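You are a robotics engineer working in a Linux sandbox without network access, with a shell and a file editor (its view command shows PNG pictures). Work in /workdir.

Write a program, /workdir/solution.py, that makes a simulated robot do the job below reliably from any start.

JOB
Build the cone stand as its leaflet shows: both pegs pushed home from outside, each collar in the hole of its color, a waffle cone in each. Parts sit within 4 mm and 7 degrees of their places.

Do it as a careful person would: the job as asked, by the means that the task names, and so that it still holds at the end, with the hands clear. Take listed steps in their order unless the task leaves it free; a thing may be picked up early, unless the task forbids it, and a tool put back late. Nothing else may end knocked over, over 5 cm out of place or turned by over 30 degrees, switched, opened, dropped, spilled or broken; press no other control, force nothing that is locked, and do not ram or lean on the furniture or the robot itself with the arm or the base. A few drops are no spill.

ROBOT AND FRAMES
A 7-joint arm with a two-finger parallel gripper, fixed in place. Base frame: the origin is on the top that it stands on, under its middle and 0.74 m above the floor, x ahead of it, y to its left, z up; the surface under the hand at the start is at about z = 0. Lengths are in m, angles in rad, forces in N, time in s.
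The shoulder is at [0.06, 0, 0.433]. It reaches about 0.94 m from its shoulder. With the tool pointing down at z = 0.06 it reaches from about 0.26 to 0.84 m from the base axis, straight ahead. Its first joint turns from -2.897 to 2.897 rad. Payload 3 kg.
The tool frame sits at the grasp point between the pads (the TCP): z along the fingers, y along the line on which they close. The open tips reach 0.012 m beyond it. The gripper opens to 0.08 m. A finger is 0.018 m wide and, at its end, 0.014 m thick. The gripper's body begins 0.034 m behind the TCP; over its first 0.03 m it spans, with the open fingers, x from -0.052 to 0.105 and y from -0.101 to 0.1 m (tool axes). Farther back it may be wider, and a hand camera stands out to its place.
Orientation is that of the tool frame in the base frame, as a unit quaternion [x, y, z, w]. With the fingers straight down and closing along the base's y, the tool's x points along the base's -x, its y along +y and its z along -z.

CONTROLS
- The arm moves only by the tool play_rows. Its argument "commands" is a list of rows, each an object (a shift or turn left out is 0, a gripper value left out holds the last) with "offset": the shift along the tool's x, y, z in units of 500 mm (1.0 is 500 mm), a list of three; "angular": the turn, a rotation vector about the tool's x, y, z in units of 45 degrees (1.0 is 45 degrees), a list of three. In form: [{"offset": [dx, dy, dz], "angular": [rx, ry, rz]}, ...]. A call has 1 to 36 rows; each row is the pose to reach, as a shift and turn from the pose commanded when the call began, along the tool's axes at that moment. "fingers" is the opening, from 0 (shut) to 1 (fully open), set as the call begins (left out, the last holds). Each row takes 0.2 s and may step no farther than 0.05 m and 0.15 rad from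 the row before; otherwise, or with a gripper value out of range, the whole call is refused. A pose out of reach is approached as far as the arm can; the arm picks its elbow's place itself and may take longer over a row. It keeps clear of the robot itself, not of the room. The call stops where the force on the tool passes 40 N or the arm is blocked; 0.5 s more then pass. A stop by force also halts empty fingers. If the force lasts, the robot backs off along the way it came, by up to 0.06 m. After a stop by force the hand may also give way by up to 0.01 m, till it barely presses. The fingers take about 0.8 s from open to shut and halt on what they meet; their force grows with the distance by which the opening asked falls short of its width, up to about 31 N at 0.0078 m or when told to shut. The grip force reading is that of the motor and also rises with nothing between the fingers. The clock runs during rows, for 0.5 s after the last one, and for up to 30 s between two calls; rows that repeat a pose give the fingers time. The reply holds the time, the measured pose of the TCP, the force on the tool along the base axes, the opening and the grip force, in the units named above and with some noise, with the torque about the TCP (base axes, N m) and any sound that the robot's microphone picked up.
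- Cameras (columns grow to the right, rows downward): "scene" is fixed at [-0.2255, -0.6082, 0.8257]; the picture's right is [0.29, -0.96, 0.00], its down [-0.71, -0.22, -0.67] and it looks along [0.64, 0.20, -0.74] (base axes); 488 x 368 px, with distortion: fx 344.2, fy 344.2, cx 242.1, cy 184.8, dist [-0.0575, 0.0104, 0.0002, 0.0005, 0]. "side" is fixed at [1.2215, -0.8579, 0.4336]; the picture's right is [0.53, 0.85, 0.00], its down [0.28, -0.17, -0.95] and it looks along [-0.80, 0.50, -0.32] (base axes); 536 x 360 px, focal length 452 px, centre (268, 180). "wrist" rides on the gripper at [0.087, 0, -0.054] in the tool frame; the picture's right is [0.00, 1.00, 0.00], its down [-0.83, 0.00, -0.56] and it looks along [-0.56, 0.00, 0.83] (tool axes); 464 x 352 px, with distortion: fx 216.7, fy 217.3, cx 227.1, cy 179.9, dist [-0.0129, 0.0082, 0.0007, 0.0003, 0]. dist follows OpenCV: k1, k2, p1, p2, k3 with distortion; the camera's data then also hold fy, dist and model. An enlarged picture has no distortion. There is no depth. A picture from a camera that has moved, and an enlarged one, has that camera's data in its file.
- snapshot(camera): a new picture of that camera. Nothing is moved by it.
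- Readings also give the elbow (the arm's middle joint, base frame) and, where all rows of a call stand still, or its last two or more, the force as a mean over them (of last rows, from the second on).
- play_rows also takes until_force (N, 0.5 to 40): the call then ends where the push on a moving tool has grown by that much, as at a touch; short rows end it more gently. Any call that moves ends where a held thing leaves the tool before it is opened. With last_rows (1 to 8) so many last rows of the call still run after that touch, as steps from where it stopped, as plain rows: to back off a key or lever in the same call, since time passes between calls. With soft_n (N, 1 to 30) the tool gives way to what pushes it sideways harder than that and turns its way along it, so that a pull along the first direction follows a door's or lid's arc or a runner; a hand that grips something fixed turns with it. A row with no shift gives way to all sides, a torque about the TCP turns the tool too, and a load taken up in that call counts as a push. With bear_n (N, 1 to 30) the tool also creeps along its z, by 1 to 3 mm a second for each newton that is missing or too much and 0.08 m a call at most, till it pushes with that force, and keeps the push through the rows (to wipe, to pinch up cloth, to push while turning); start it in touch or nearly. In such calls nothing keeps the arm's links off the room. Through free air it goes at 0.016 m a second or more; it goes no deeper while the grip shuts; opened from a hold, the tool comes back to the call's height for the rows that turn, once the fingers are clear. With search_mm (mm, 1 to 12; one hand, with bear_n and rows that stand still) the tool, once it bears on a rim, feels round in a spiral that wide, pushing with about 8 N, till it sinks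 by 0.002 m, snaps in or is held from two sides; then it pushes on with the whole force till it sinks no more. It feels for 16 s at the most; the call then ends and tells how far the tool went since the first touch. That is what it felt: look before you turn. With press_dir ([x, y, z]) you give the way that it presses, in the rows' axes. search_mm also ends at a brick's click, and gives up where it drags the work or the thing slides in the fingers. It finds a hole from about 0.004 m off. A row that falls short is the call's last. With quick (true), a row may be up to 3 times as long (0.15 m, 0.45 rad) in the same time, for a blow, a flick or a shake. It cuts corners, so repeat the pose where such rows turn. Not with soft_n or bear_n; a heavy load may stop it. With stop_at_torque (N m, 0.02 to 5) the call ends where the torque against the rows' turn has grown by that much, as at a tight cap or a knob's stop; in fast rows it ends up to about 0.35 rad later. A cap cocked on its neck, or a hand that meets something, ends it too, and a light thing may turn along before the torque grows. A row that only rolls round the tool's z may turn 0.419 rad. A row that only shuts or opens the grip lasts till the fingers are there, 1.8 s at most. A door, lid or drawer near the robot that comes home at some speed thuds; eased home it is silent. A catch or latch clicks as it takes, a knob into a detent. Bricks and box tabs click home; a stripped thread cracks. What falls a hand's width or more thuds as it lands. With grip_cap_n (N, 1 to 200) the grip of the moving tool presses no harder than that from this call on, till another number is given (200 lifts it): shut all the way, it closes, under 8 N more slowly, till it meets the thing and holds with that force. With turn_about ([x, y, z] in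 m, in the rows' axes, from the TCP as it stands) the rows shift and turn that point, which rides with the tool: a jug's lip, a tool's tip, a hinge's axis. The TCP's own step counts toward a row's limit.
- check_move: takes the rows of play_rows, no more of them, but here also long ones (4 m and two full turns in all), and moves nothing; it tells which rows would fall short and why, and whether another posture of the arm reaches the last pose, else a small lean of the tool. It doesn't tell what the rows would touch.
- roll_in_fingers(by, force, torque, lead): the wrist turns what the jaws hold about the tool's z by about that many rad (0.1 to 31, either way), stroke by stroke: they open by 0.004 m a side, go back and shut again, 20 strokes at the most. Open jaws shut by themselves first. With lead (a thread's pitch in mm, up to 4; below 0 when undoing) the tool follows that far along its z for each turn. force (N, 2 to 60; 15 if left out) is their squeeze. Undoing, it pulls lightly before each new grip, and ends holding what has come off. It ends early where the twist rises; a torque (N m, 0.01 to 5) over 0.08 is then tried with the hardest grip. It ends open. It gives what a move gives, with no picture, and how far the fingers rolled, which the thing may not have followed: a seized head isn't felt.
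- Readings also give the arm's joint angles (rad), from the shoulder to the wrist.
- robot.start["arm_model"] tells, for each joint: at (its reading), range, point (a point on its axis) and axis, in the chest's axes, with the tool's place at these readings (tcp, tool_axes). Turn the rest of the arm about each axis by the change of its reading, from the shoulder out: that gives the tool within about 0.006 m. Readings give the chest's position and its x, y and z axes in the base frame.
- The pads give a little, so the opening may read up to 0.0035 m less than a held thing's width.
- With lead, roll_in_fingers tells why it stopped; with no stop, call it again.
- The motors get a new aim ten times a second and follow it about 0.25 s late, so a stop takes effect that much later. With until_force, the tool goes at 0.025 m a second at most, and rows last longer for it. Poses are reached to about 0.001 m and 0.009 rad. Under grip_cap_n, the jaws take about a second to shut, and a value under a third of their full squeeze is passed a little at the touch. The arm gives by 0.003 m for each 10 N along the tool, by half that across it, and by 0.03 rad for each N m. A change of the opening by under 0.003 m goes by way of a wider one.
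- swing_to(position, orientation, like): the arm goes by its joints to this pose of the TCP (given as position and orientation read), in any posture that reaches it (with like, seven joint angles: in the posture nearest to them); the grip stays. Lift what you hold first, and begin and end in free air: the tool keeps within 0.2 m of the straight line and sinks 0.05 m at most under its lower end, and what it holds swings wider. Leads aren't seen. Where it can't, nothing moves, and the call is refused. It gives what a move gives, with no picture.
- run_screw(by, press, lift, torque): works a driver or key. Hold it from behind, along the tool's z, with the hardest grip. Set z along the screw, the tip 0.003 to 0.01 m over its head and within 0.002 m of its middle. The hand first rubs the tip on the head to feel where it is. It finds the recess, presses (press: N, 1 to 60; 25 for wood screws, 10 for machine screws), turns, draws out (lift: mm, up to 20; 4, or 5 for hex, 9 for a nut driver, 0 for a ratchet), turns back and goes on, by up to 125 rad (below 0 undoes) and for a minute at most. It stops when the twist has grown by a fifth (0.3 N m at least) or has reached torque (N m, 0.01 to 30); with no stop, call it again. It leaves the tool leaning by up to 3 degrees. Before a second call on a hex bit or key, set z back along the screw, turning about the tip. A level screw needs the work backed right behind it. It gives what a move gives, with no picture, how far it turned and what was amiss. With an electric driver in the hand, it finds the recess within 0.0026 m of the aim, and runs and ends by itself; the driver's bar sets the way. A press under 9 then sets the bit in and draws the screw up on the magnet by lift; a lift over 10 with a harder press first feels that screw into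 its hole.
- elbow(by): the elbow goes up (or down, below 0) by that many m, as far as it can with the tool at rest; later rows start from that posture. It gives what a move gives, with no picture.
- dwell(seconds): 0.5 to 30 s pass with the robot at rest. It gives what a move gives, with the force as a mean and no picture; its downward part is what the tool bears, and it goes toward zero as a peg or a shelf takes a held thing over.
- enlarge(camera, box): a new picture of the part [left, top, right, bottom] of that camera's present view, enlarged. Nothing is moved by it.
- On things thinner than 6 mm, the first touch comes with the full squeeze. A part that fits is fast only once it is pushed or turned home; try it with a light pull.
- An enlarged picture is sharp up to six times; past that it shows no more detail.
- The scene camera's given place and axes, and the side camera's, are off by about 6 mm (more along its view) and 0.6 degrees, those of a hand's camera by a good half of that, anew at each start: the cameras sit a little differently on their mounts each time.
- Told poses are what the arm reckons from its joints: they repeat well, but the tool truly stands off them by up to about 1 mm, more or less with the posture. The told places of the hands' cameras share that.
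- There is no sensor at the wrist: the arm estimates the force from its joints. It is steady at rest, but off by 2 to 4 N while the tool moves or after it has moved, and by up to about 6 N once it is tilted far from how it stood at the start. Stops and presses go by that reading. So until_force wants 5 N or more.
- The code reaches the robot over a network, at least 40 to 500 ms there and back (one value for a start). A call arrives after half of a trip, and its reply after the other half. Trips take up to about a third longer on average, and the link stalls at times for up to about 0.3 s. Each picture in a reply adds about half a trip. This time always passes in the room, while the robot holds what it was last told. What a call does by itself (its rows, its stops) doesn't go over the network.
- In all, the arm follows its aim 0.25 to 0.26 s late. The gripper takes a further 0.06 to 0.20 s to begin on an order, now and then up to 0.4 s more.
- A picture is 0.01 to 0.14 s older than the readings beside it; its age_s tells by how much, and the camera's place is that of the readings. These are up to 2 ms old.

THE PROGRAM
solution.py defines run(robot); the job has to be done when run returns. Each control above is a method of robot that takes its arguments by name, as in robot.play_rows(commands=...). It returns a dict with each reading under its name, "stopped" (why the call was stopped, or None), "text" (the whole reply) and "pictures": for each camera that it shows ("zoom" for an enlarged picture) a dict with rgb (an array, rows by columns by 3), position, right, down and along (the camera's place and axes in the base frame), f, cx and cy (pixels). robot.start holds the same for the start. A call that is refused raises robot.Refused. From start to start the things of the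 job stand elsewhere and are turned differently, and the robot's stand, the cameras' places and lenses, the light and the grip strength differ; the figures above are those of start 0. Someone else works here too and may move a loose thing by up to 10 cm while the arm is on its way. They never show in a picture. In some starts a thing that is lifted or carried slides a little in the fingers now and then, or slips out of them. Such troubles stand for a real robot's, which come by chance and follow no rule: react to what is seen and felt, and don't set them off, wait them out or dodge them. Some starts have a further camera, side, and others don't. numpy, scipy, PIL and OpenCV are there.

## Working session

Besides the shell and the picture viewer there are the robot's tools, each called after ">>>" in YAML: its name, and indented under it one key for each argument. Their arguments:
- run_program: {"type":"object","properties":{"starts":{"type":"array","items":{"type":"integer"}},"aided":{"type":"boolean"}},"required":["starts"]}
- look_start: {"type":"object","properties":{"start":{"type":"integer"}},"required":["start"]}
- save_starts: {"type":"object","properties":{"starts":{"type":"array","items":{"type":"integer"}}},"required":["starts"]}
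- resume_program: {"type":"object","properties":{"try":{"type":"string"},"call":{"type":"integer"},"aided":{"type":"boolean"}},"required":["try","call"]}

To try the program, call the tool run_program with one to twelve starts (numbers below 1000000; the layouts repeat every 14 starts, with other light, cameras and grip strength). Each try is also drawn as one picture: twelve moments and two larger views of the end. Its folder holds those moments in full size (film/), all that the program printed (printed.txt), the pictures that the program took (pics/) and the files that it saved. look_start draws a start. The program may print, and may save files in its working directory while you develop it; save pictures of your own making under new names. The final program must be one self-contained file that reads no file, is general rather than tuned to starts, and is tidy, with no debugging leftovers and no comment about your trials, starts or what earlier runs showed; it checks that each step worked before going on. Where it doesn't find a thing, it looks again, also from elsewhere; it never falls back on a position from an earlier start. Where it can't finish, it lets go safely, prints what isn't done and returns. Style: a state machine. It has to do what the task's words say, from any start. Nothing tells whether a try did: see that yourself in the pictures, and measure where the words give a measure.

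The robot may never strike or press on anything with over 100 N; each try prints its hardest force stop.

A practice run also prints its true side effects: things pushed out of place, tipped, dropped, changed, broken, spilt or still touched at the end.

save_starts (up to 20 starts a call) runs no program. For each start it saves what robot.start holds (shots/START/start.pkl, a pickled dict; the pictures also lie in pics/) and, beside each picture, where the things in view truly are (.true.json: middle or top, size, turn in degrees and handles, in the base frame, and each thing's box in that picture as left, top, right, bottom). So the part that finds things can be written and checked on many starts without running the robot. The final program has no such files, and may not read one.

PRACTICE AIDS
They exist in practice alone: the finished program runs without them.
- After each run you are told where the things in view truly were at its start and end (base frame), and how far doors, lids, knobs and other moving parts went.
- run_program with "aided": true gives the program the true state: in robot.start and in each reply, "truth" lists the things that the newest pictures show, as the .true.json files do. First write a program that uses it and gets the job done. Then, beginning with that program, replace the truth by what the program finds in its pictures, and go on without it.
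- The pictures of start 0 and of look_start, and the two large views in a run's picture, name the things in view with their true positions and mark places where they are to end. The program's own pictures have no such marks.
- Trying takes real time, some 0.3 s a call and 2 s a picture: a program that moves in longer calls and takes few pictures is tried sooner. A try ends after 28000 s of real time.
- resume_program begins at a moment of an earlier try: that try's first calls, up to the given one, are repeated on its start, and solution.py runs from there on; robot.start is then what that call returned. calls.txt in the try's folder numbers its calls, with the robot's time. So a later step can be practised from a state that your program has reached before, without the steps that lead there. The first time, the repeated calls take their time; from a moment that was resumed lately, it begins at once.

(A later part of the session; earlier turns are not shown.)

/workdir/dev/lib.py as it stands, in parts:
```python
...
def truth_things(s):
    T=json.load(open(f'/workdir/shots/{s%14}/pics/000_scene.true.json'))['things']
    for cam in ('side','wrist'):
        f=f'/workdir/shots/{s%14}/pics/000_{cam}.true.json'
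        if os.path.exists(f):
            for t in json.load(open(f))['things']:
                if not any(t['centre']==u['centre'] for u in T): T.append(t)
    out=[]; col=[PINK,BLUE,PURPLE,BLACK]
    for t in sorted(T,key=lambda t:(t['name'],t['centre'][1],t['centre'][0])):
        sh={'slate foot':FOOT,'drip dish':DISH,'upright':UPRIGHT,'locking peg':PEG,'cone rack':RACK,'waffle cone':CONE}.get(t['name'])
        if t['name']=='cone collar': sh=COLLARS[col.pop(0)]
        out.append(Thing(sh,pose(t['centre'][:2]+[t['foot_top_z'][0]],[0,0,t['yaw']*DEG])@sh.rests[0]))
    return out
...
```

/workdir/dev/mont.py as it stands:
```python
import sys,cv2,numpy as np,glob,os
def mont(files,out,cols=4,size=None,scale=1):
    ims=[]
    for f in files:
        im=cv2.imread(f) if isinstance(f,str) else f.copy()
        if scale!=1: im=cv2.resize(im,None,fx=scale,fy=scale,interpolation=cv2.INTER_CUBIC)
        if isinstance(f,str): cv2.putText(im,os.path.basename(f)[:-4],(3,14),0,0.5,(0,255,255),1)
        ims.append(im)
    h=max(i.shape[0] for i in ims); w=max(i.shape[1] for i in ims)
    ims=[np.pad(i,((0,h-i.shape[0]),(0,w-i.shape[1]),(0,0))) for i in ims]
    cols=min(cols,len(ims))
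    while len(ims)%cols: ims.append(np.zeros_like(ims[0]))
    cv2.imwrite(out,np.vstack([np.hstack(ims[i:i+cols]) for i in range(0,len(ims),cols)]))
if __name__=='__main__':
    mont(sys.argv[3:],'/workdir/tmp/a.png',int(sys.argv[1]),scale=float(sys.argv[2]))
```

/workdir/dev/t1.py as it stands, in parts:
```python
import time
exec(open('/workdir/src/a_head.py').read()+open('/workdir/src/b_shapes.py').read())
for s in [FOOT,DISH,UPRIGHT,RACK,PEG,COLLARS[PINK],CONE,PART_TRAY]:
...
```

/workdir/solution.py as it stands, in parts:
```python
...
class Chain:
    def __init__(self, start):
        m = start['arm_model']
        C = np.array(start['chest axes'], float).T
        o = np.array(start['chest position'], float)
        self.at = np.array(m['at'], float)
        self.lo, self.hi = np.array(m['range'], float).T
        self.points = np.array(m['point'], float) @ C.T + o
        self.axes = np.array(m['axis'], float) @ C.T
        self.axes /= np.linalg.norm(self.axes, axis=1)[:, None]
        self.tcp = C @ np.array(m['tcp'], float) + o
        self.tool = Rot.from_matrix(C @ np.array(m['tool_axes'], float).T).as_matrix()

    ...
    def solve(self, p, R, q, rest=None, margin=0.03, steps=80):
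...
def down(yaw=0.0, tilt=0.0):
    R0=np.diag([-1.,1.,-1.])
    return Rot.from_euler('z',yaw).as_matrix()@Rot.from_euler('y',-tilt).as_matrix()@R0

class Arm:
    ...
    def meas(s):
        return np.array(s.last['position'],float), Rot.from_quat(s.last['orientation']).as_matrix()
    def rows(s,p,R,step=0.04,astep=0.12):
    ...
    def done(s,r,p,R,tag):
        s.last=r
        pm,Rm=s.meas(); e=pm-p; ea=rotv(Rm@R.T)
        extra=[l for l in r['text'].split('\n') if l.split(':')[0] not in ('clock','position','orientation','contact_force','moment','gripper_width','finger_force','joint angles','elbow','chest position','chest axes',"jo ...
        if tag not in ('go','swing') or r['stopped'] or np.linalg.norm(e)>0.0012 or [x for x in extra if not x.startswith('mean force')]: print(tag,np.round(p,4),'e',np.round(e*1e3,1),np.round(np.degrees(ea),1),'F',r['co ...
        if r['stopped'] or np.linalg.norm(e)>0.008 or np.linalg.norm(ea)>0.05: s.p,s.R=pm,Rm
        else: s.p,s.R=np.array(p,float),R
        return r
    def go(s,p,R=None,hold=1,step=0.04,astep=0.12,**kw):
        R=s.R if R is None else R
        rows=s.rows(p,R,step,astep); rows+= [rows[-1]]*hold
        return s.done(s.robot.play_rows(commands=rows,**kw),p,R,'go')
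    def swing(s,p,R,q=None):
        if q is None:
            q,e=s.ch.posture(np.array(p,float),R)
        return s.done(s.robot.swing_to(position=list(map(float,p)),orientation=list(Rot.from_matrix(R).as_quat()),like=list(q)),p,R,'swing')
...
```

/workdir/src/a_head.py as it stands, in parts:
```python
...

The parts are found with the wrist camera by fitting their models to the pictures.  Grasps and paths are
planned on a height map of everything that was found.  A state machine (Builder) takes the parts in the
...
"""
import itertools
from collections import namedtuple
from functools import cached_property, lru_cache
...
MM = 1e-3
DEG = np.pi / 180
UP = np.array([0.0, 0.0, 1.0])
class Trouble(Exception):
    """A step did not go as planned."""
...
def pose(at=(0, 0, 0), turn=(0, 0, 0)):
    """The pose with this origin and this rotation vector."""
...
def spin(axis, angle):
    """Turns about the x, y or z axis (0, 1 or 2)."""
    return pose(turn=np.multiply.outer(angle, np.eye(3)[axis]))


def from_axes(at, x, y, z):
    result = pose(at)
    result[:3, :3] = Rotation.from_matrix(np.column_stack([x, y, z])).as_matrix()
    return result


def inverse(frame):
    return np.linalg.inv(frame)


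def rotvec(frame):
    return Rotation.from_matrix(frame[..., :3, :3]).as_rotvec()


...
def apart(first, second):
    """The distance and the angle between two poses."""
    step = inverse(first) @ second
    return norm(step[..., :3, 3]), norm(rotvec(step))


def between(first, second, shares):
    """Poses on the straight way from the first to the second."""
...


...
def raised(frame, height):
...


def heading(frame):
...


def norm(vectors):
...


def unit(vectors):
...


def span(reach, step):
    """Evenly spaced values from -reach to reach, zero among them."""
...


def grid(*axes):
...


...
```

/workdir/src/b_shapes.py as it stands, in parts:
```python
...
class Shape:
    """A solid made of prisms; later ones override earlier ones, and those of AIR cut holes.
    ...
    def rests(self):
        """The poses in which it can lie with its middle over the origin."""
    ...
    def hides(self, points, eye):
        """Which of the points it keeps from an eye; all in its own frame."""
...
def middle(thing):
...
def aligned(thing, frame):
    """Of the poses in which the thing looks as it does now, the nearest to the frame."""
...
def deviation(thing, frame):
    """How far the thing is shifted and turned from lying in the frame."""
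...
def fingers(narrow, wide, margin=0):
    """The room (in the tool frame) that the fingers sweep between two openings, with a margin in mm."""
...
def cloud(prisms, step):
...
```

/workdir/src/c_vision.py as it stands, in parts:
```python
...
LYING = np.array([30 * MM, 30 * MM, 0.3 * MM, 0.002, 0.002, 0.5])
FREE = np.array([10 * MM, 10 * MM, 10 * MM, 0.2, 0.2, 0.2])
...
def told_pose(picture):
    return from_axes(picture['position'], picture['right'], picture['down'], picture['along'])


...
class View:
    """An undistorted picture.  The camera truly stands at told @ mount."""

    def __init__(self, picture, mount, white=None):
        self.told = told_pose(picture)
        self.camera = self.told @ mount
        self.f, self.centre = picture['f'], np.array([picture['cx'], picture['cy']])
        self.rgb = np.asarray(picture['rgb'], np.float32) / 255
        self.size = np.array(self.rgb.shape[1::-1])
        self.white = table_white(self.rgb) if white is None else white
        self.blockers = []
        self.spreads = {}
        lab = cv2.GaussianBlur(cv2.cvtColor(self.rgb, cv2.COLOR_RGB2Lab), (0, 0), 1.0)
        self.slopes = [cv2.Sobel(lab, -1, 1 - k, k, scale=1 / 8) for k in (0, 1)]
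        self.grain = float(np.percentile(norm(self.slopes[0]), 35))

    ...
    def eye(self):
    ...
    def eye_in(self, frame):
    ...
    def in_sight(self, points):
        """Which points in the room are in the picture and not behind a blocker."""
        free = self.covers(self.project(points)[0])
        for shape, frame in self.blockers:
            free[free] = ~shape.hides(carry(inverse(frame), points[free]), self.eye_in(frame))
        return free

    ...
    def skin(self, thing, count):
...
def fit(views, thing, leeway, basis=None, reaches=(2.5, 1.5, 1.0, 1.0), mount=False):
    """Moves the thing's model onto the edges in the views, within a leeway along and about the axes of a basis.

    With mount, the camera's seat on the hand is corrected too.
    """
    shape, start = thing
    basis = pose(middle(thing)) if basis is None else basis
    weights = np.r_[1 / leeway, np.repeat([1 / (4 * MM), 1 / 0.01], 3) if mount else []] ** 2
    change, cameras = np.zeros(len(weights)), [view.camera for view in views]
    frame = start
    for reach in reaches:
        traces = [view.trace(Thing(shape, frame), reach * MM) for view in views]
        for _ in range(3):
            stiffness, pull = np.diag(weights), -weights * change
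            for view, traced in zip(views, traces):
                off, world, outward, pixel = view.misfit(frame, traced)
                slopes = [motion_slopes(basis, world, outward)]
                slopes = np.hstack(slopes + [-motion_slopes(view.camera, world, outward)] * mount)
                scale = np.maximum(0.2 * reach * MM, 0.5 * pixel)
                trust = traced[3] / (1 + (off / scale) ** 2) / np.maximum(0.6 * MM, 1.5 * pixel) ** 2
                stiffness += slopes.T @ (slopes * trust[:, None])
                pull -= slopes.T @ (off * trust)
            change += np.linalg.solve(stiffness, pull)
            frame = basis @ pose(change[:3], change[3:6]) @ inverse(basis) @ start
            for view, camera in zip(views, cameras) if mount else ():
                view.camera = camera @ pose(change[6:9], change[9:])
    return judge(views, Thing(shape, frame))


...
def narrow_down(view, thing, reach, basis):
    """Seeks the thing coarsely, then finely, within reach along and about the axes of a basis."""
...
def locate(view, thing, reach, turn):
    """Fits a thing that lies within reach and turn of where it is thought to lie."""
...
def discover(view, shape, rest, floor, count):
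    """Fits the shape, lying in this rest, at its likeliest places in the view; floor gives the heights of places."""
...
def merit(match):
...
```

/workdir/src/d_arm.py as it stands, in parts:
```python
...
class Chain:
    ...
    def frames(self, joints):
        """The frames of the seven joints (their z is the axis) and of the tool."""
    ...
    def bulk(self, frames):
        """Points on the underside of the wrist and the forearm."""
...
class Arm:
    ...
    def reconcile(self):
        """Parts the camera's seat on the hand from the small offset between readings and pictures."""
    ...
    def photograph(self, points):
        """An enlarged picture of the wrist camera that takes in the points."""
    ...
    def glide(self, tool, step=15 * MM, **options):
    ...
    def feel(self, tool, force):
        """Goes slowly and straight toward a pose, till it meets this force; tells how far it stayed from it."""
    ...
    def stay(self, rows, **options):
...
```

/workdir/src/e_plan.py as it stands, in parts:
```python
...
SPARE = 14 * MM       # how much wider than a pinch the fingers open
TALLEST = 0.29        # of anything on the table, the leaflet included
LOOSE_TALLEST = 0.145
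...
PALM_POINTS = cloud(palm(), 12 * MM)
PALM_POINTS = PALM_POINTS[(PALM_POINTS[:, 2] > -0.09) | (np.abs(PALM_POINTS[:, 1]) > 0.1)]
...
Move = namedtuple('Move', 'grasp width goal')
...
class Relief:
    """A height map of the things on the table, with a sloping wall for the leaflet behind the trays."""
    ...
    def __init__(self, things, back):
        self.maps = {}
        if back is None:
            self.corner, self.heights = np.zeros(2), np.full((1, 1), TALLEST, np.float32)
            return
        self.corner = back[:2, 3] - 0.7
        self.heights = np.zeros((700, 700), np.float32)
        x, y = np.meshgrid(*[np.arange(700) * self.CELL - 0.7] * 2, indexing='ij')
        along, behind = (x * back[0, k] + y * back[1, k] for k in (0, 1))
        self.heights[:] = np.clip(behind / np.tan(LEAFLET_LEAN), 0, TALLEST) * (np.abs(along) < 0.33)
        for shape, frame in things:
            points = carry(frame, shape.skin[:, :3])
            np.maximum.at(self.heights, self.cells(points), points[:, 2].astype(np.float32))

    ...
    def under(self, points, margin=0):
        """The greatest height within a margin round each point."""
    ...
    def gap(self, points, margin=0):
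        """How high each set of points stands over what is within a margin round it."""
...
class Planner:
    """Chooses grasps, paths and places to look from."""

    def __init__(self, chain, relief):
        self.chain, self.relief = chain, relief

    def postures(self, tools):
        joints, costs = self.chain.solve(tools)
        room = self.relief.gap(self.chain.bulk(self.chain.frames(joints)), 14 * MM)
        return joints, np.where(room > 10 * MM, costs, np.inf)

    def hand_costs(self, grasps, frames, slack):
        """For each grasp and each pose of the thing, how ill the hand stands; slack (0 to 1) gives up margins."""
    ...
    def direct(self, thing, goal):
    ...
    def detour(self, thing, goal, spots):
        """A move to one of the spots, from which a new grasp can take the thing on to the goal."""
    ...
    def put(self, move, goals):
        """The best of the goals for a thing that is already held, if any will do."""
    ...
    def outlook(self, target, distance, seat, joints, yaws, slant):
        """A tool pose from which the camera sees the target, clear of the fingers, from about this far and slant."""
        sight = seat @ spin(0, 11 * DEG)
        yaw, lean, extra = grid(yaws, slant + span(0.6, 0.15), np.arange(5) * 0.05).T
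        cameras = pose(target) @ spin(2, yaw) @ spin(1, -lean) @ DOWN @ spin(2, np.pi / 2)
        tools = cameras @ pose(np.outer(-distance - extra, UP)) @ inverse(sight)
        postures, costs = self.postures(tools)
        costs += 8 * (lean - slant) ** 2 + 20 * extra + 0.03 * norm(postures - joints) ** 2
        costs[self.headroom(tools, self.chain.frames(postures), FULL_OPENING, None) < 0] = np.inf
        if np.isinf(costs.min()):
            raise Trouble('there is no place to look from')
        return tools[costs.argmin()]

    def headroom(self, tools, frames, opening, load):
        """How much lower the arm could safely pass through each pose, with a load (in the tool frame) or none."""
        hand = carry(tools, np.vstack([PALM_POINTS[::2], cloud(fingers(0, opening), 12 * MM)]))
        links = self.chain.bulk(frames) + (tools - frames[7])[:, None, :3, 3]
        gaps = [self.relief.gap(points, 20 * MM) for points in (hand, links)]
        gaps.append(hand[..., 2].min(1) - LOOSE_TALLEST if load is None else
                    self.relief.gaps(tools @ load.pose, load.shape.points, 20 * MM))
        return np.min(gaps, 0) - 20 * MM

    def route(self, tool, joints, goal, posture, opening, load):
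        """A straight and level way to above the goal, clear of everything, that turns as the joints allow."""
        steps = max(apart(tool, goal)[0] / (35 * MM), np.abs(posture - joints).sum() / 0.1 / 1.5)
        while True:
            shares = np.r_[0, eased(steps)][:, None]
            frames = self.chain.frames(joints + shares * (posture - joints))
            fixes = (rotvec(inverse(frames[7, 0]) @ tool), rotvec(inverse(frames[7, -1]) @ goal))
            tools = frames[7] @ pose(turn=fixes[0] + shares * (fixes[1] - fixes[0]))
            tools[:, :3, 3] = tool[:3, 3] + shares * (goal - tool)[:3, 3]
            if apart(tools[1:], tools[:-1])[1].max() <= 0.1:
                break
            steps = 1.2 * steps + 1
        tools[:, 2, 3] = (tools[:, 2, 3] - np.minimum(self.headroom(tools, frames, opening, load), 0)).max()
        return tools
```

```bash
cd /workdir; python3 - <<'E'
s=open('src/c_vision.py').read()
s=s.replace('''        for shape, frame in self.blockers:
            free[free] = ~shape.hides(carry(inverse(frame), points[free]), self.eye_in(frame))
''','''        for blocker in self.fingers + self.blockers:
            free[free] = ~blocker.shape.hides(carry(inverse(blocker.pose), points[free]), self.eye_in(blocker.pose))
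''')
s=s.replace("def __init__(self, picture, mount, white=None):","def __init__(self, picture, mount, white, hand):")
s=s.replace("        self.blockers = []\n","        self.fingers, self.blockers = [hand], []\n")
s=s.replace("    shape, start = thing\n","    shape, start = thing.shape, thing.pose\n")
open('src/c_vision.py','w').write(s)
s=open('src/e_plan.py').read()
s=s.replace('''        for shape, frame in things:
            points = carry(frame, shape.skin[:, :3])''','''        for thing in things:
            points = carry(thing.pose, thing.shape.skin[:, :3])''')
s=s.replace('''    def __init__(self, chain, relief):
        self.chain, self.relief = chain, relief
''','''    def __init__(self, chain, relief, load, ceiling):
        self.chain, self.relief, self.load, self.ceiling = chain, relief, load, ceiling
''')
s=s.replace('''    """Chooses grasps, paths and places to look from."""''','''    """Chooses grasps, paths and places to look from.

    load is what the hand holds (posed in the tool frame) or None, and paths keep above the ceiling.
    """''')
s=s.replace("costs[self.headroom(tools, self.chain.frames(postures), FULL_OPENING, None) < 0] = np.inf","costs[self.headroom(tools, self.chain.frames(postures)) < 0] = np.inf")
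i=s.index("    def headroom("); j=s.index("    def route(")
s=s[:i]+'''    def headroom(self, tools, frames):
        """How much lower the arm, with its load, could safely pass through each pose."""
        held = carry(self.load.pose, self.load.shape.points) if self.load else np.empty((0, 3))
        hand = carry(tools, np.vstack([PALM_POINTS[::2], cloud(fingers(0, FULL_OPENING), 12 * MM), held]))
        links = self.chain.bulk(frames) + (tools - frames[7])[:, None, :3, 3]
        gaps = [self.relief.gap(points, 20 * MM) for points in (hand, links)] + [hand[..., 2].min(1) - self.ceiling]
        return np.min(gaps, 0) - 20 * MM

'''+s[j:]
s=s.replace("def route(self, tool, joints, goal, posture, opening, load):","def route(self, tool, joints, goal, posture):")
s=s.replace('''        """A straight and level way to above the goal, clear of everything, that turns as the joints allow."""''','''        """A straight and level way to above the goal, turning as the joints allow, and the lowest clear pose there."""''')
s=s.replace('''        tools[:, 2, 3] = (tools[:, 2, 3] - np.minimum(self.headroom(tools, frames, opening, load), 0)).max()
        return tools
''','''        lifts = np.maximum(-self.headroom(tools, frames), 0)
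        tools[:, 2, 3] = (tools[:, 2, 3] + lifts).max()
        return tools, raised(goal, lifts[-1])
''')
open('src/e_plan.py','w').write(s)
s=open('src/a_head.py').read()
s=s.replace("import itertools\nfrom collections import namedtuple","from collections import Counter, namedtuple")
open('src/a_head.py','w').write(s)
E
cat > src/f_world.py <<'E'
# ---------------------------------------------------------------- the stand, and what is known of the table

class Slot:
    """A part's place in the stand.

    at and entry (the way from there to where it starts to go in) are in mm in the foot's frame.  The part
    rests on its supports, is pressed so far past its place, and may be let go so far short of it.
    """

    def __init__(self, name, shape, at, entry, supports=(), turn=0, press=1.5, short=2.5):
        self.name, self.shape, self.supports = name, shape, supports
        self.place, self.entry = pose(np.array(at) * MM, (0, 0, turn)), np.array(entry) * MM
        self.press, self.short = press * MM, short * MM


def leaflet():
    """The slots in the order of the leaflet."""
    ends = {-1: 'left', 1: 'right'}
    dishes = [Slot(f'{end} dish', DISH, (s * RECESS_X, 0, 16), (0, 0, 15)) for s, end in ends.items()]
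    uprights = {s: Slot(f'{end} upright', UPRIGHT, (s * SLOT_X, 0, 6), (0, 0, 25)) for s, end in ends.items()}
    rack = Slot('rack', RACK, (0, 0, 106), (0, 0, 37), list(uprights.values()))
    pegs = [Slot(f'{end} peg', PEG, (s * (SLOT_X + 2), 0, 114.4), (s * 26, 0, 0), [uprights[s]], turn=np.pi * (s > 0))
            for s, end in ends.items()]
    collars = [Slot(f'{COLOUR_NAMES[tint]} collar', COLLARS[tint], (x, 0, 106.5), (0, 0, 15), [rack], press=1)
               for tint, x in RINGS.items()]
    cones = [Slot(f'cone in the {collar.name}', CONE, (x, 0, 43), (0, 0, 90), [collar], press=-3, short=14)
             for collar, x in zip(collars, RINGS.values())]
    return dishes + list(uprights.values()) + [rack] + pegs + collars + cones


SLOTS = leaflet()
STEADY = np.array([1.5 * MM, 1.5 * MM, 0.3 * MM, 0.002, 0.002, 0.01])
SEATED = np.array([3 * MM, 3 * MM, 2 * MM, 0.03, 0.03, 0.05])


class Item:
    """A thing on the table: its pose (None while unknown), where it last was, and poses that proved wrong."""

    def __init__(self, shape):
        self.shape, self.pose, self.last, self.refuted = shape, None, None, []

    def lose(self):
        self.pose, self.last = None, self.pose
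        self.refuted.append(self.last)


class World:
    """The poses of the trays, the foot and the parts, kept up to date from views."""

    def __init__(self):
        self.trays, self.foot = [Item(PART_TRAY), Item(CONE_TRAY)], Item(FOOT)
        self.parts = [Item(slot.shape) for slot in SLOTS]
        self.items = self.trays + [self.foot] + self.parts
        self.back = None  # on the line behind the trays, with y toward the leaflet

    def known(self, *left_out):
        return [item for item in self.items if item.pose is not None and item not in left_out]

    def missing(self):
        return [item for item in self.items if item.pose is None]

    def base(self):
        """The foot's frame, with its y toward the leaflet."""
        return aligned(Thing(FOOT, self.foot.last if self.foot.pose is None else self.foot.pose), self.back)

    def occupant(self, slot):
        """The part that is at, or on its way into, the slot."""
        for part in self.known():
            if part.shape is slot.shape:
                shift, turn = deviation(part, self.base() @ slot.place)
                if shift < 28 * MM and turn < 30 * DEG:
                    return part
        return None

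    def goal(self, slot):
        """The slot's place, shifted along with its supports."""
        place, shifts = self.base() @ slot.place, []
        for support in slot.supports:
            part, frame = self.occupant(support), self.base() @ support.place
            if part:
                joint = np.clip(carry(inverse(frame), place[None, :3, 3]), part.shape.low, part.shape.high)
                shifts.append(carry(aligned(part, frame), joint)[0] - carry(frame, joint)[0])
        return pose(np.mean(shifts, 0) * (1, 1, 0)) @ place if shifts else place

    def filled(self, slot):
        part = self.occupant(slot)
        return part is not None and np.less(deviation(part, self.goal(slot)), (3.2 * MM, 5.5 * DEG)).all()

    def built_on(self, slot):
        return any(slot in later.supports and self.occupant(later) for later in SLOTS)

    def built_in(self):
        return [part for part in map(self.occupant, SLOTS) if part]

    def settle(self, item, frame):
        """Takes down a new pose; what is built on the foot goes along with it."""
        old = item.last if item.pose is None else item.pose
        if old is not None and len(item.shape.twins) > 1 and not item.shape.round:
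            frame = aligned(Thing(item.shape, frame), old)
        if item is self.foot and self.back is not None:
            for part in self.built_in():
                part.pose = frame @ inverse(old) @ part.pose
        item.pose = frame

    def chart(self):
        """Draws the line behind the trays; the lips of both are on that side."""
        first, second = self.trays
        if first.pose[:3, 1] @ second.pose[:3, 1] < 0:
            second.pose = second.pose @ spin(2, np.pi)
        ends = [carry(tray.pose, tray.shape.high[None] * (0, 1, 0))[0] for tray in self.trays]
        along = unit((ends[1] - ends[0]) * (1, 1, 0))
        along *= np.sign(along @ first.pose[:3, 0])
        self.back = from_axes(np.mean(ends, 0), along, np.cross(UP, along), UP) @ pose((0, 5 * MM, 0))

    def places(self):
        """Points over the table, on and between the trays, well away from its front edge."""
        return carry(self.back, grid(span(0.3, 0.03), span(0.09, 0.03) - 0.2, [0]))[:, :2]

    def floor(self, item):
        """A function that gives places, in the plane, the heights at which the item may lie there."""
        table = self.foot.pose[2, 3] if self.foot.pose is not None else 0.0
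        relief = Relief(self.known(item), self.back) if item in self.parts else None

        def heights(places):
            places = np.c_[places, np.full(len(places), table)]
            if relief is None:
                return places
            for tray in self.trays:
                if tray.pose is not None:
                    inside = (np.abs(carry(inverse(tray.pose), places)[:, :2]) < tray.shape.high[:2]).all(1)
                    places[inside, 2] = table + TRAY_TOP + item.shape.lift
            tops = np.c_[places[:, :2], relief.under(places)]
            ahead = carry(inverse(self.back), places)[:, 1] < 0
            return np.vstack([places, tops[ahead & (np.abs(tops - places)[:, 2] > 3 * MM)]])

        return heights

    def single_out(self, views, item):
        """Has the views reckon with everything else being in the item's way."""
        for view in views:
            view.blockers = self.known(item)

    def confirm(self, views, item, leeway, reach=10 * MM):
        """Fits the item again near its pose.  True if it is there, False if not, None if it is out of sight."""
        self.single_out(views, item)
        match = fit(views, item, leeway)
        if match.seen < 0.12:
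            return None
        if match.support < 0.7:
            shifted = locate(views[0], item, reach, 12 * DEG)
            start = Thing(item.shape, max(match, shifted, key=merit).pose)
            others = [fit(views, start, leeway)]
            if item in self.parts:
                others.append(fit(views, start, FREE, reaches=(6, 4, 2.5, 1.5, 1, 1)))
            for other in others:
                match = other if merit(other) > merit(match) + 0.08 else match
        if match.support < 0.35 or match.colour < 0.2:
            return False
        self.settle(item, match.pose)
        return True

    def find(self, view, items, thorough):
        """Seeks missing items in a view.  If thorough, they may lie in any way, and in poses that proved wrong."""
        found = []
        for shape, count in Counter(item.shape for item in items).items():
            item = next(item for item in items if item.shape is shape)
            self.single_out([view], item)
            floor = self.floor(item)
            for k, rest in enumerate(shape.rests if item.last is not None or thorough else shape.rests[:1]):
                found += [(merit(match) * (0.8 if k else 1), shape, match.pose)
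                          for match in discover(view, shape, rest, floor, count + 3)]
            for slot in SLOTS if item.last is not None else ():
                if slot.shape is shape and not self.occupant(slot):
                    match = fit([view], Thing(shape, self.goal(slot)), FREE, reaches=(6, 4, 2.5, 1.5, 1, 1))
                    found.append((merit(match), shape, match.pose))
        for _, shape, frame in sorted(found, key=lambda entry: -entry[0]):
            item = next((item for item in items if item.shape is shape and item.pose is None), None)
            if item and self.credible(view, item, frame, thorough):
                self.settle(item, frame)

    def credible(self, view, item, frame, thorough):
        """Whether the item may well be in this pose, given the view and all that is known."""
        thing = Thing(item.shape, frame)
        if not thorough and any(np.less(deviation(thing, wrong), (4 * MM, 6 * DEG)).all() for wrong in item.refuted[:-1]):
            return False
        for other in self.known(item):
            if (item in self.parts) == (other in self.parts):
                local = carry(inverse(other.pose) @ frame, item.shape.points)
                inside = ((local > other.shape.low + 2 * MM) & (local < other.shape.high - 2 * MM)).all(1)
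                if inside.mean() > 0.4:
                    return False
        self.single_out([view], item)
        match = judge([view], thing)
        return merit(match) > (0.33 if item in self.trays else 0.4)


E
cat > src/g_builder.py <<'E'
# ---------------------------------------------------------------- the state machine

HOVER = 60 * MM
IN_HAND = np.array([2 * MM, 1 * MM, 2 * MM, 0.02, 0.05, 0.02])
FOOT_LEEWAY = np.array([30 * MM, 30 * MM, 1 * MM, 0.002, 0.002, 0.5])
TRIES_PER_SLOT, MOST_TROUBLES = 10, 40


def box_round(point, radius, height):
    return point + grid((-radius, radius), (-radius, radius), (0, height))


def outline(thing, margin):
    """The corners of a box round the thing."""
    corners = thing.shape.corners
    return carry(thing.pose, corners + margin * np.sign(corners - thing.shape.middle))


class Builder:
    """Each state is a method that does one step and returns the next state.

    survey, calibrate and search find everything.  Then, slot by slot: choose, plan, inspect, pick, carry,
    align, insert, release, check.  A part that has to be turned over goes through these twice, and is set
    down on the table in between.  review looks at the whole stand, and any Trouble leads to recover.
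    """

    def __init__(self, robot):
        self.arm, self.world = Arm(robot), World()
        self.mount, self.white, self.calibrations = np.eye(4), None, 0
        self.slot = self.part = self.move = None
        self.holding = self.interim = False
        self.visited, self.tries = set(), Counter()

    def build(self):
        state = self.survey
        while state:
            try:
                state = state()
            except (Trouble, self.arm.robot.Refused) as trouble:
                print(f'{state.__name__}: {trouble}')
                state = None if state == self.finish else self.recover
        undone = [slot.name for slot in SLOTS if self.world.back is None or not self.world.filled(slot)]
        print('Not done: ' + ', '.join(undone) if undone else 'The cone stand is built.')

    def exhausted(self, what, limit):
        self.tries[what] += 1
        return self.tries[what] > limit

    # ---- moving and looking

    def planner(self, *left_out):
        world, load = self.world, None
        if self.holding:
            left_out, load = (self.part,), Thing(self.part.shape, inverse(self.move.grasp))
        ceiling = 0 if self.holding and not world.missing() else LOOSE_TALLEST
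        return Planner(self.arm.chain, Relief(world.known(*left_out), world.back), load, ceiling)

    def travel(self, tool, opening=None, stay_clear=False):
        """Goes up, across and down to a pose; with stay_clear only as far down as is safe all round."""
        arm = self.arm
        posture = arm.chain.solve(tool[None])[0][0]
        route, clear = self.planner().route(arm.tool, arm.joints, tool, posture)
        options = {} if opening is None else {'fingers': min(opening / FULL_OPENING, 1.0)}
        if norm((tool - arm.tool)[:2, 3]) > 4 * MM or apart(arm.tool, tool)[1] > 3 * DEG or options:
            if route[0, 2, 3] > arm.tool[2, 3] + 1 * MM:
                arm.glide(route[0], 25 * MM)
            arm.sweep(route[1:], **options)
            if np.greater(apart(arm.tool, route[-1]), (10 * MM, 4 * DEG)).any():
                self.swing_over(route[-1], posture)
        if arm.tool[2, 3] > clear[2, 3] + 1 * MM:
            arm.glide(clear, 25 * MM)
        if not stay_clear:
            self.ease_to(tool)

    def swing_over(self, tool, posture):
        """Changes the arm's posture, high above everything."""
        height = TALLEST + (0.2 if self.holding else 0.1)
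        self.arm.glide(raised(self.arm.tool, max(height - self.arm.tool[2, 3], 0)), 25 * MM)
        self.arm.swing(raised(tool, max(height - tool[2, 3], 0)), posture)

    def ease_to(self, tool):
        """Lines up over a pose and goes down to it, ready to stop at a touch."""
        arm = self.arm
        if np.less(apart(arm.tool, tool), (0.3 * MM, 0.2 * DEG)).all():
            return
        height = arm.tool[2, 3] - tool[2, 3]
        if height > 10 * MM and norm((tool - arm.tool)[:2, 3]) > 1.5 * MM:
            arm.glide(raised(tool, height))
        if arm.feel(tool, 7 if self.holding else 10) > 4 * MM:
            raise Trouble('something is in the way')

    def look(self, points):
        arm = self.arm
        picture = arm.photograph(points)
        if self.holding:
            self.part.pose = arm.tool @ inverse(self.move.grasp)
        view = View(picture, self.mount, self.white, Thing(Shape(fingers(arm.width, arm.width + 2 * MM, 1)), arm.tool))
        self.white = view.white
        return view

    def look_from(self, point, radius, distance, yaw, slant):
        """Looks at a patch of the table; yaw is the way to face, from the line behind the trays if that is known."""
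        yaws = yaw + span(0.6, 0.3) + (0 if self.world.back is None else heading(self.world.back))
        tool = self.planner().outlook(point, distance, self.arm.seat, self.arm.joints, yaws, slant)
        self.travel(tool, None if self.holding else FULL_OPENING, stay_clear=True)
        return self.look(box_round(point * (1, 1, 0), radius, 0.12))

    def lose(self, item):
        item.lose()
        self.visited.clear()
        return self.search

    def target(self):
        """Where the held part is to go, and the way from there to where it starts to go in."""
        if self.interim:
            return self.move.goal, 20 * MM * UP
        goal = aligned(Thing(self.slot.shape, self.world.goal(self.slot)), self.move.goal)
        return goal, self.world.base()[:3, :3] @ self.slot.entry

    # ---- finding everything

    def survey(self):
        self.arm.glide(raised(self.arm.tool, max(TALLEST + 0.07 - self.arm.tool[2, 3], 0.01)), 25 * MM)
        return self.search

    def lookouts(self):
        """Patches of the table (point, radius) and the items to seek in each, the likeliest first."""
        world, missing = self.world, self.world.missing()
        scene = self.arm.robot.start['pictures']['scene']
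        centre = np.array(scene['position']) - np.array(scene['along']) * scene['position'][2] / scene['along'][2]
        if world.foot.pose is None and world.back is None:
            ring = carry(spin(2, np.array([1, -1, 2, -2, 3, -3]) * 35 * DEG), centre[None])[:, 0]
            return [(point, 0.4, [world.foot]) for point in (centre, *ring)]
        frame = world.foot.pose if world.back is None else world.back @ pose((0, -0.18, 0))
        sweep = carry(frame, np.outer((-0.31, 0.31, 0), (1, 0, 0)))
        if world.back is None:
            return [(point, 0.24, world.trays) for point in sweep]
        patches = [(middle(Thing(item.shape, item.last)), 0.1 + item.shape.radius, missing)
                   for item in missing if item.last is not None]
        for tray, shapes in zip(world.trays, ((DISH, UPRIGHT, RACK, PEG), (CONE, *COLLARS.values()))):
            unseen = [item for item in missing if item.last is None and item.shape in shapes]
            patches += [(middle(tray), 0.15, unseen)] if unseen and tray.pose is not None else []
        return patches + [(point, 0.24, missing) for point in sweep]

    def search(self):
        """Looks at one more patch for what is missing: at each patch from ahead first, then from the sides."""
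        world = self.world
        if world.foot.pose is not None and self.calibrations < (1 if world.back is None else 2):
            return self.calibrate
        if world.back is None and all(tray.pose is not None for tray in world.trays):
            world.chart()
            return self.search
        if not world.missing():
            return self.carry if self.holding else self.choose
        for yaw in (0, 90, -90):
            for point, radius, items in self.lookouts():
                key = (yaw, radius, *np.round(point[:2] / 0.05))
                if key not in self.visited:
                    self.visited.add(key)
                    view = self.look_from(point, radius, min(0.1 + 1.7 * radius, 0.5), yaw * DEG, 0.15)
                    for tray in world.trays if world.back is not None else ():
                        if tray.pose is not None and norm(middle(tray) - point) < 0.2:
                            world.confirm([view], tray, LYING)
                    world.find(view, [item for item in items if item.pose is None], yaw != 0)
                    return self.search
        print('Something cannot be found.')
        return self.give_up

    def calibrate(self):
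        """Fits the foot and the camera's seat on the hand to views from all round: from high up, later from closer."""
        foot, distance = self.world.foot, 0.4 if self.world.back is None else 0.27
        views = [self.look_from(middle(foot), 0.14, distance, yaw * DEG, 0.45) for yaw in (140, 50, -40, -130)]
        self.world.single_out(views, foot)
        reaches = (12, 9, 6, 4, 2.5, 1.5, 1, 1) if not self.calibrations else (4, 2.5, 1.5, 1, 1)
        match = fit(views, foot, FOOT_LEEWAY, reaches=reaches, mount=True)
        if min(judge([view], Thing(FOOT, match.pose)).support for view in views) < 0.6:
            return self.give_up if self.exhausted('calibration', 3) else self.lose(foot)
        foot.pose, self.mount = match.pose, inverse(views[0].told) @ views[0].camera
        self.arm.reconcile()
        self.calibrations += 1
        return self.search

    # ---- one part after the other

    def choose(self):
        world = self.world
        self.slot = next((slot for slot in SLOTS if not world.filled(slot) and not world.built_on(slot)), None)
        return self.plan if self.slot else self.review

    def plan(self):
        """Picks a part for the slot, with a grasp that takes it there, or else to where it can be gripped anew."""
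        world, slot = self.world, self.slot
        if self.exhausted(slot, TRIES_PER_SLOT):
            return self.give_up
        goal, built_in = world.goal(slot), world.built_in()
        spare = [part for part in world.parts if part.shape is slot.shape and part not in built_in]
        spare = [world.occupant(slot)] if world.occupant(slot) else sorted(spare, key=lambda part: deviation(part, goal))
        for self.interim in (False, True):
            for self.part in spare:
                planner = self.planner(self.part)
                if self.interim:
                    spots = planner.spots(slot.shape, world.places(), (middle(self.part) + goal[:3, 3]) / 2)
                    self.move = planner.detour(self.part, goal, spots)
                else:
                    self.move = planner.direct(self.part, goal)
                if self.move:
                    return self.inspect
        print(f'There is no way to grip the {slot.name}.')
        return self.give_up

    def inspect(self):
        """From above the part, makes sure that it and the things round it still are where they were."""
        world, part = self.world, self.part
        self.travel(raised(part.pose @ self.move.grasp, HOVER), self.move.width + SPARE, stay_clear=True)
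        view = self.look(box_round(middle(part) * (1, 1, 0), 0.13, 0.1))
        built_in, moved = world.built_in(), False
        for item in world.known(*built_in):
            if norm((middle(item) - middle(part))[:2]) < 0.2:
                before = item.pose
                if world.confirm([view], item, STEADY) is False:
                    return self.lose(item)
                moved |= np.greater(deviation(item, before), (5 * MM, 6 * DEG)).any()
        return self.plan if moved else self.pick

    def pick(self):
        arm, world, part, move = self.arm, self.world, self.part, self.move
        before = part.pose
        self.ease_to(raised(part.pose @ move.grasp, HOVER))
        if not world.confirm([self.look(outline(part, 10 * MM))], part, SEATED if part in world.built_in() else LYING):
            return self.lose(part)
        if np.greater(deviation(part, before), (5 * MM, 6 * DEG)).any():
            return self.plan
        grasp = aligned(part, before) @ move.grasp
        self.ease_to(grasp)
        arm.stay(6, fingers=0.0, grip_cap_n=part.shape.squeeze)
        if not max(move.width - 7 * MM, 0.4 * move.width) < arm.width < move.width + 5 * MM:
            raise Trouble(f'the fingers did not close on the part for the {self.slot.name}')
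        self.holding = True
        if not self.interim and part is world.occupant(self.slot):
            arm.feel(pose(self.target()[1]) @ self.target()[0] @ move.grasp, 15)
            return self.align
        arm.glide(raised(grasp, 22 * MM), 6 * MM)
        return self.carry

    def carry(self):
        goal, entry = self.target()
        self.travel(pose(entry) @ goal @ self.move.grasp, stay_clear=True)
        return self.align

    def find_in_hand(self, view):
        """Measures how the part lies in the fingers; True if it was seen."""
        tool, part = self.arm.tool, self.part
        self.world.single_out([view], part)
        match = fit([view], part, IN_HAND, tool)
        for reach, turn in ((8 * MM, 0.15), (24 * MM, 0.7)):
            if match.support < 0.7:
                slid = fit([view], narrow_down(view, part, (reach, 0, reach, 0, turn, 0), tool), IN_HAND, tool)
                match = slid if merit(slid) > merit(match) + 0.05 else match
        if match.support < 0.35:
            return False
        part.pose, self.move = match.pose, self.move._replace(grasp=inverse(match.pose) @ tool)
        return True

    def align(self):
        """Looks at the part in the hand and at its place, and brings it to where it starts to go in."""
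        arm, world, part = self.arm, self.world, self.part
        for _ in range(5):
            goal = self.target()[0]
            view = self.look(np.vstack([outline(Thing(part.shape, frame), 25 * MM)
                                        for frame in (goal, arm.tool @ inverse(self.move.grasp))]))
            if arm.width < 0.4 * self.move.width or not self.find_in_hand(view):
                raise Trouble('the part is not in the hand as it should be')
            if not self.interim:
                supports = [world.occupant(slot) for slot in self.slot.supports]
                for item in filter(None, supports) if supports else [world.foot]:
                    if world.confirm([view], item, SEATED if supports else STEADY) is False:
                        return self.lose(item)
            goal, entry = self.target()
            if self.planner().put(self.move, goal[None]) is None:
                return self.redirect
            start = pose(entry) @ goal @ self.move.grasp
            near = np.less(apart(arm.tool, start), (3 * MM, 2.5 * DEG)).all()
            self.travel(start)
            if near:
                break
        return self.insert

    def redirect(self):
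        """The part cannot go where it was meant to as it is now held: turns it about, or else sets it down."""
        shape, planner = self.part.shape, self.planner()
        if self.exhausted((self.slot, 'redirect'), 6):
            return self.finish
        goal = None if self.interim else planner.put(self.move, self.world.goal(self.slot) @ shape.twins)
        if goal is None:
            spots = planner.spots(shape, self.world.places(), self.arm.tool[:3, 3])
            self.interim, goal = True, planner.put(self.move, raised((spots[:, None] @ shape.twins).reshape(-1, 4, 4), 3 * MM))
        if goal is None:
            return self.finish
        self.move = self.move._replace(goal=goal)
        return self.carry

    def insert(self):
        arm, slot = self.arm, self.slot
        goal, entry = self.target()
        seat, way = goal @ self.move.grasp, unit(entry)
        if self.interim:
            arm.feel(seat, 6)
            return self.release

        def short():
            return (arm.tool - seat)[:3, 3] @ way

        arm.feel(pose(-slot.press * way) @ seat, 8 if slot.press > 0 else 6)
        if short() > slot.short and slot.press > 0 and arm.width > 0.4 * self.move.width:
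            arm.stay(2, bear_n=10, search_mm=4, press_dir=(-way @ arm.tool[:3, :3]).tolist())
        if short() <= slot.short:
            return self.release
        arm.feel(pose((norm(entry) - short()) * way) @ arm.tool, 15)
        raise Trouble(f'the {slot.name} did not go in')

    def release(self):
        arm = self.arm
        self.part.pose = self.target()[0]
        arm.stay(5, fingers=min((self.move.width + SPARE) / FULL_OPENING, 1.0))
        self.holding = False
        arm.glide(raised(arm.tool, HOVER), 10 * MM)
        return self.check

    def check(self):
        """Sees where the part has come to lie."""
        part = self.part
        if self.interim:
            part.pose = raised(part.pose, -3 * MM)
        view = self.look(outline(part, 25 * MM))
        if not self.world.confirm([view], part, LYING if self.interim else SEATED, 20 * MM):
            return self.lose(part)
        return self.choose

    # ---- the end, and troubles

    def review(self):
        """Measures every part of the stand from two sides."""
        world = self.world
        if self.exhausted('review', 3):
            return self.finish
        centre = raised(world.base(), 0.08)[:3, 3]
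        views = [self.look_from(centre, 0.14, 0.33, yaw * DEG, 0.75) for yaw in (115, 65)]
        for item in [world.foot] + world.built_in():
            if world.confirm(views, item, STEADY if item is world.foot else SEATED) is False:
                return self.lose(item)
        return self.finish if all(world.filled(slot) or world.built_on(slot) for slot in SLOTS) else self.choose

    def recover(self):
        """Gets clear, and finds out afresh where the part is."""
        arm, world, part = self.arm, self.world, self.part
        if self.exhausted('troubles', MOST_TROUBLES):
            return self.finish
        arm.stay(5)
        if self.holding and arm.width > 0.4 * self.move.width:
            return self.redirect if self.exhausted((self.slot, self.tries[self.slot]), 3) and self.set_aside() else self.carry
        if self.holding:
            part.pose, self.holding = arm.tool @ inverse(self.move.grasp), False
        elif part and arm.width < self.move.width + 6 * MM:
            arm.stay(5, fingers=min((self.move.width + SPARE) / FULL_OPENING, 1.0))
        arm.glide(raised(arm.tool, max(0.22 - arm.tool[2, 3], 0.02)))
        return self.lose(part) if part and part.pose is not None and part not in world.built_in() else self.search

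    def set_aside(self):
        self.interim = True
        return True

    def give_up(self):
        return self.redirect if self.holding and self.set_aside() else self.finish

    def finish(self):
        """Sets down anything still held, and takes the hand clear."""
        arm = self.arm
        if self.holding:
            arm.feel(raised(arm.tool, -arm.tool[2, 3]), 6)
            arm.stay(5, fingers=min((arm.width + SPARE) / FULL_OPENING, 1.0))
            self.holding, self.part.pose = False, None
        arm.glide(raised(arm.tool, max(TALLEST + 0.05 - arm.tool[2, 3], 0.01)))


def run(robot):
    Builder(robot).build()
E
cat > dev/hook.py <<'E'


# ======== development hook
import pickle, time, os, traceback
_LOG=open('dev.txt','w'); _REC=[]; _T0=time.process_time()
np.set_printoptions(suppress=True,linewidth=200,precision=1)
NAMES={FOOT:'foot',DISH:'dish',UPRIGHT:'upright',PEG:'peg',RACK:'rack',CONE:'cone',PART_TRAY:'ptray',CONE_TRAY:'ctray',**{COLLARS[t]:COLOUR_NAMES[t] for t in RINGS}}
SHAPES={v:k for k,v in NAMES.items()}
TNAMES={'slate foot':'foot','drip dish':'dish','upright':'upright','locking peg':'peg','cone rack':'rack','waffle cone':'cone','cone collar':'collar'}
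def log(*a): print(*a,file=_LOG,flush=True)
class Spy:
    def __init__(s,robot): s.r=robot; s.n=0; s.start=robot.start; s.Refused=robot.Refused; s.truth=None; s.pics=0
    def __getattr__(s,name):
        def call(**kw):
            r=getattr(s.r,name)(**kw); s.n+=1
            if name=='enlarge': s.truth=r.get('truth'); s.pics+=1; s.pic=r['pictures']['zoom']
            else:
                extra=[l for l in r['text'].split('\n') if l.split(':')[0] not in ('clock','position','orientation','contact_force','moment','gripper_width','finger_force','joint angles','elbow','chest position','chest axes',"joints allow a turn about the tool's z of") and not l.startswith('mean force')]
                o={k:v for k,v in kw.items() if k!='commands'}
                log('   #%d t%.0f'%(s.n,r['clock']),name if name!='play_rows' else len(kw['commands']),o or '',np.array(r['position'])*1e3,'F',np.array(r['contact_force']),'w%.1f'%(r['gripper_width']*1e3),('STOP '+str(r['stopped'])) if r['stopped'] else '',' | '.join(x[:170] for x in extra))
            return r
        return call
def _truth(B,thing):
    T=B.arm.robot.truth
    if not T or thing.pose is None: return ''
    n=NAMES[thing.shape]; n='collar' if thing.shape in COLLARS.values() else n
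    C=[t for t in T if TNAMES.get(t['name'])==n]
    if not C: return ''
    m=middle(thing)-B.arm.drift; t=min(C,key=lambda t:norm(m-t['centre']))
    yaw=np.degrees(np.arctan2(thing.pose[1,0],thing.pose[0,0]))
    return 'ERR %s yaw %.1f tilt %.1f/%s'%((m-t['centre'])*1e3,(yaw-t['yaw']+90)%180-90,np.degrees(np.arccos(np.clip(thing.pose[2,2],-1,1))),t['tilt'])
_last={}
_judge=judge
def judge(views,thing):
    m=_judge(views,thing); _last[thing.pose.tobytes()]=m; return m
def _m(item):
    m=_last.get(item.pose.tobytes()) if item.pose is not None else None
    return 'sup %.2f col %.2f seen %.2f'%m[1:] if m else ''
def _state(B):
    w=B.world
    return dict(items=[(i.pose,i.last,i.refuted) for i in w.items],back=w.back,mount=B.mount,white=B.white,cal=B.calibrations,seat=B.arm.seat,drift=B.arm.drift,
        slot=SLOTS.index(B.slot) if B.slot else None,part=w.items.index(B.part) if B.part else None,move=tuple(B.move) if B.move else None,holding=B.holding,interim=B.interim,tool=B.arm.tool,width=B.arm.width,joints=B.arm.joints)
def _restore(B,s):
    w=B.world
    for i,(p,l,r) in zip(w.items,s['items']): i.pose,i.last,i.refuted=p,l,list(r)
    w.back,B.mount,B.white,B.calibrations,B.arm.seat,B.arm.drift=s['back'],s['mount'],s['white'],s['cal'],s['seat'],s['drift']
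    B.slot=None if s['slot'] is None else SLOTS[s['slot']]; B.part=None if s['part'] is None else w.items[s['part']]
    B.move=s['move'] and Move(*s['move']); B.holding,B.interim=s['holding'],s['interim']; B.arm.tool,B.arm.width,B.arm.joints=s['tool'],s['width'],s['joints']
def _wrap(B):
    R=B.arm.robot
    def state(name):
        f=getattr(B,name)
        def g():
            _REC.append(('state',name,R.n,_state(B)))
            log('== %s #%d cpu%.0f %s%s'%(name,R.n,time.process_time()-_T0,B.slot.name if B.slot else '',' (interim)' if B.interim else ''))
            try: nxt=f()
            except Trouble as e: log('!! TROUBLE',e); raise
            if name=='plan' and B.move:
                a,b=B.part.pose@B.move.grasp,B.move.goal@B.move.grasp
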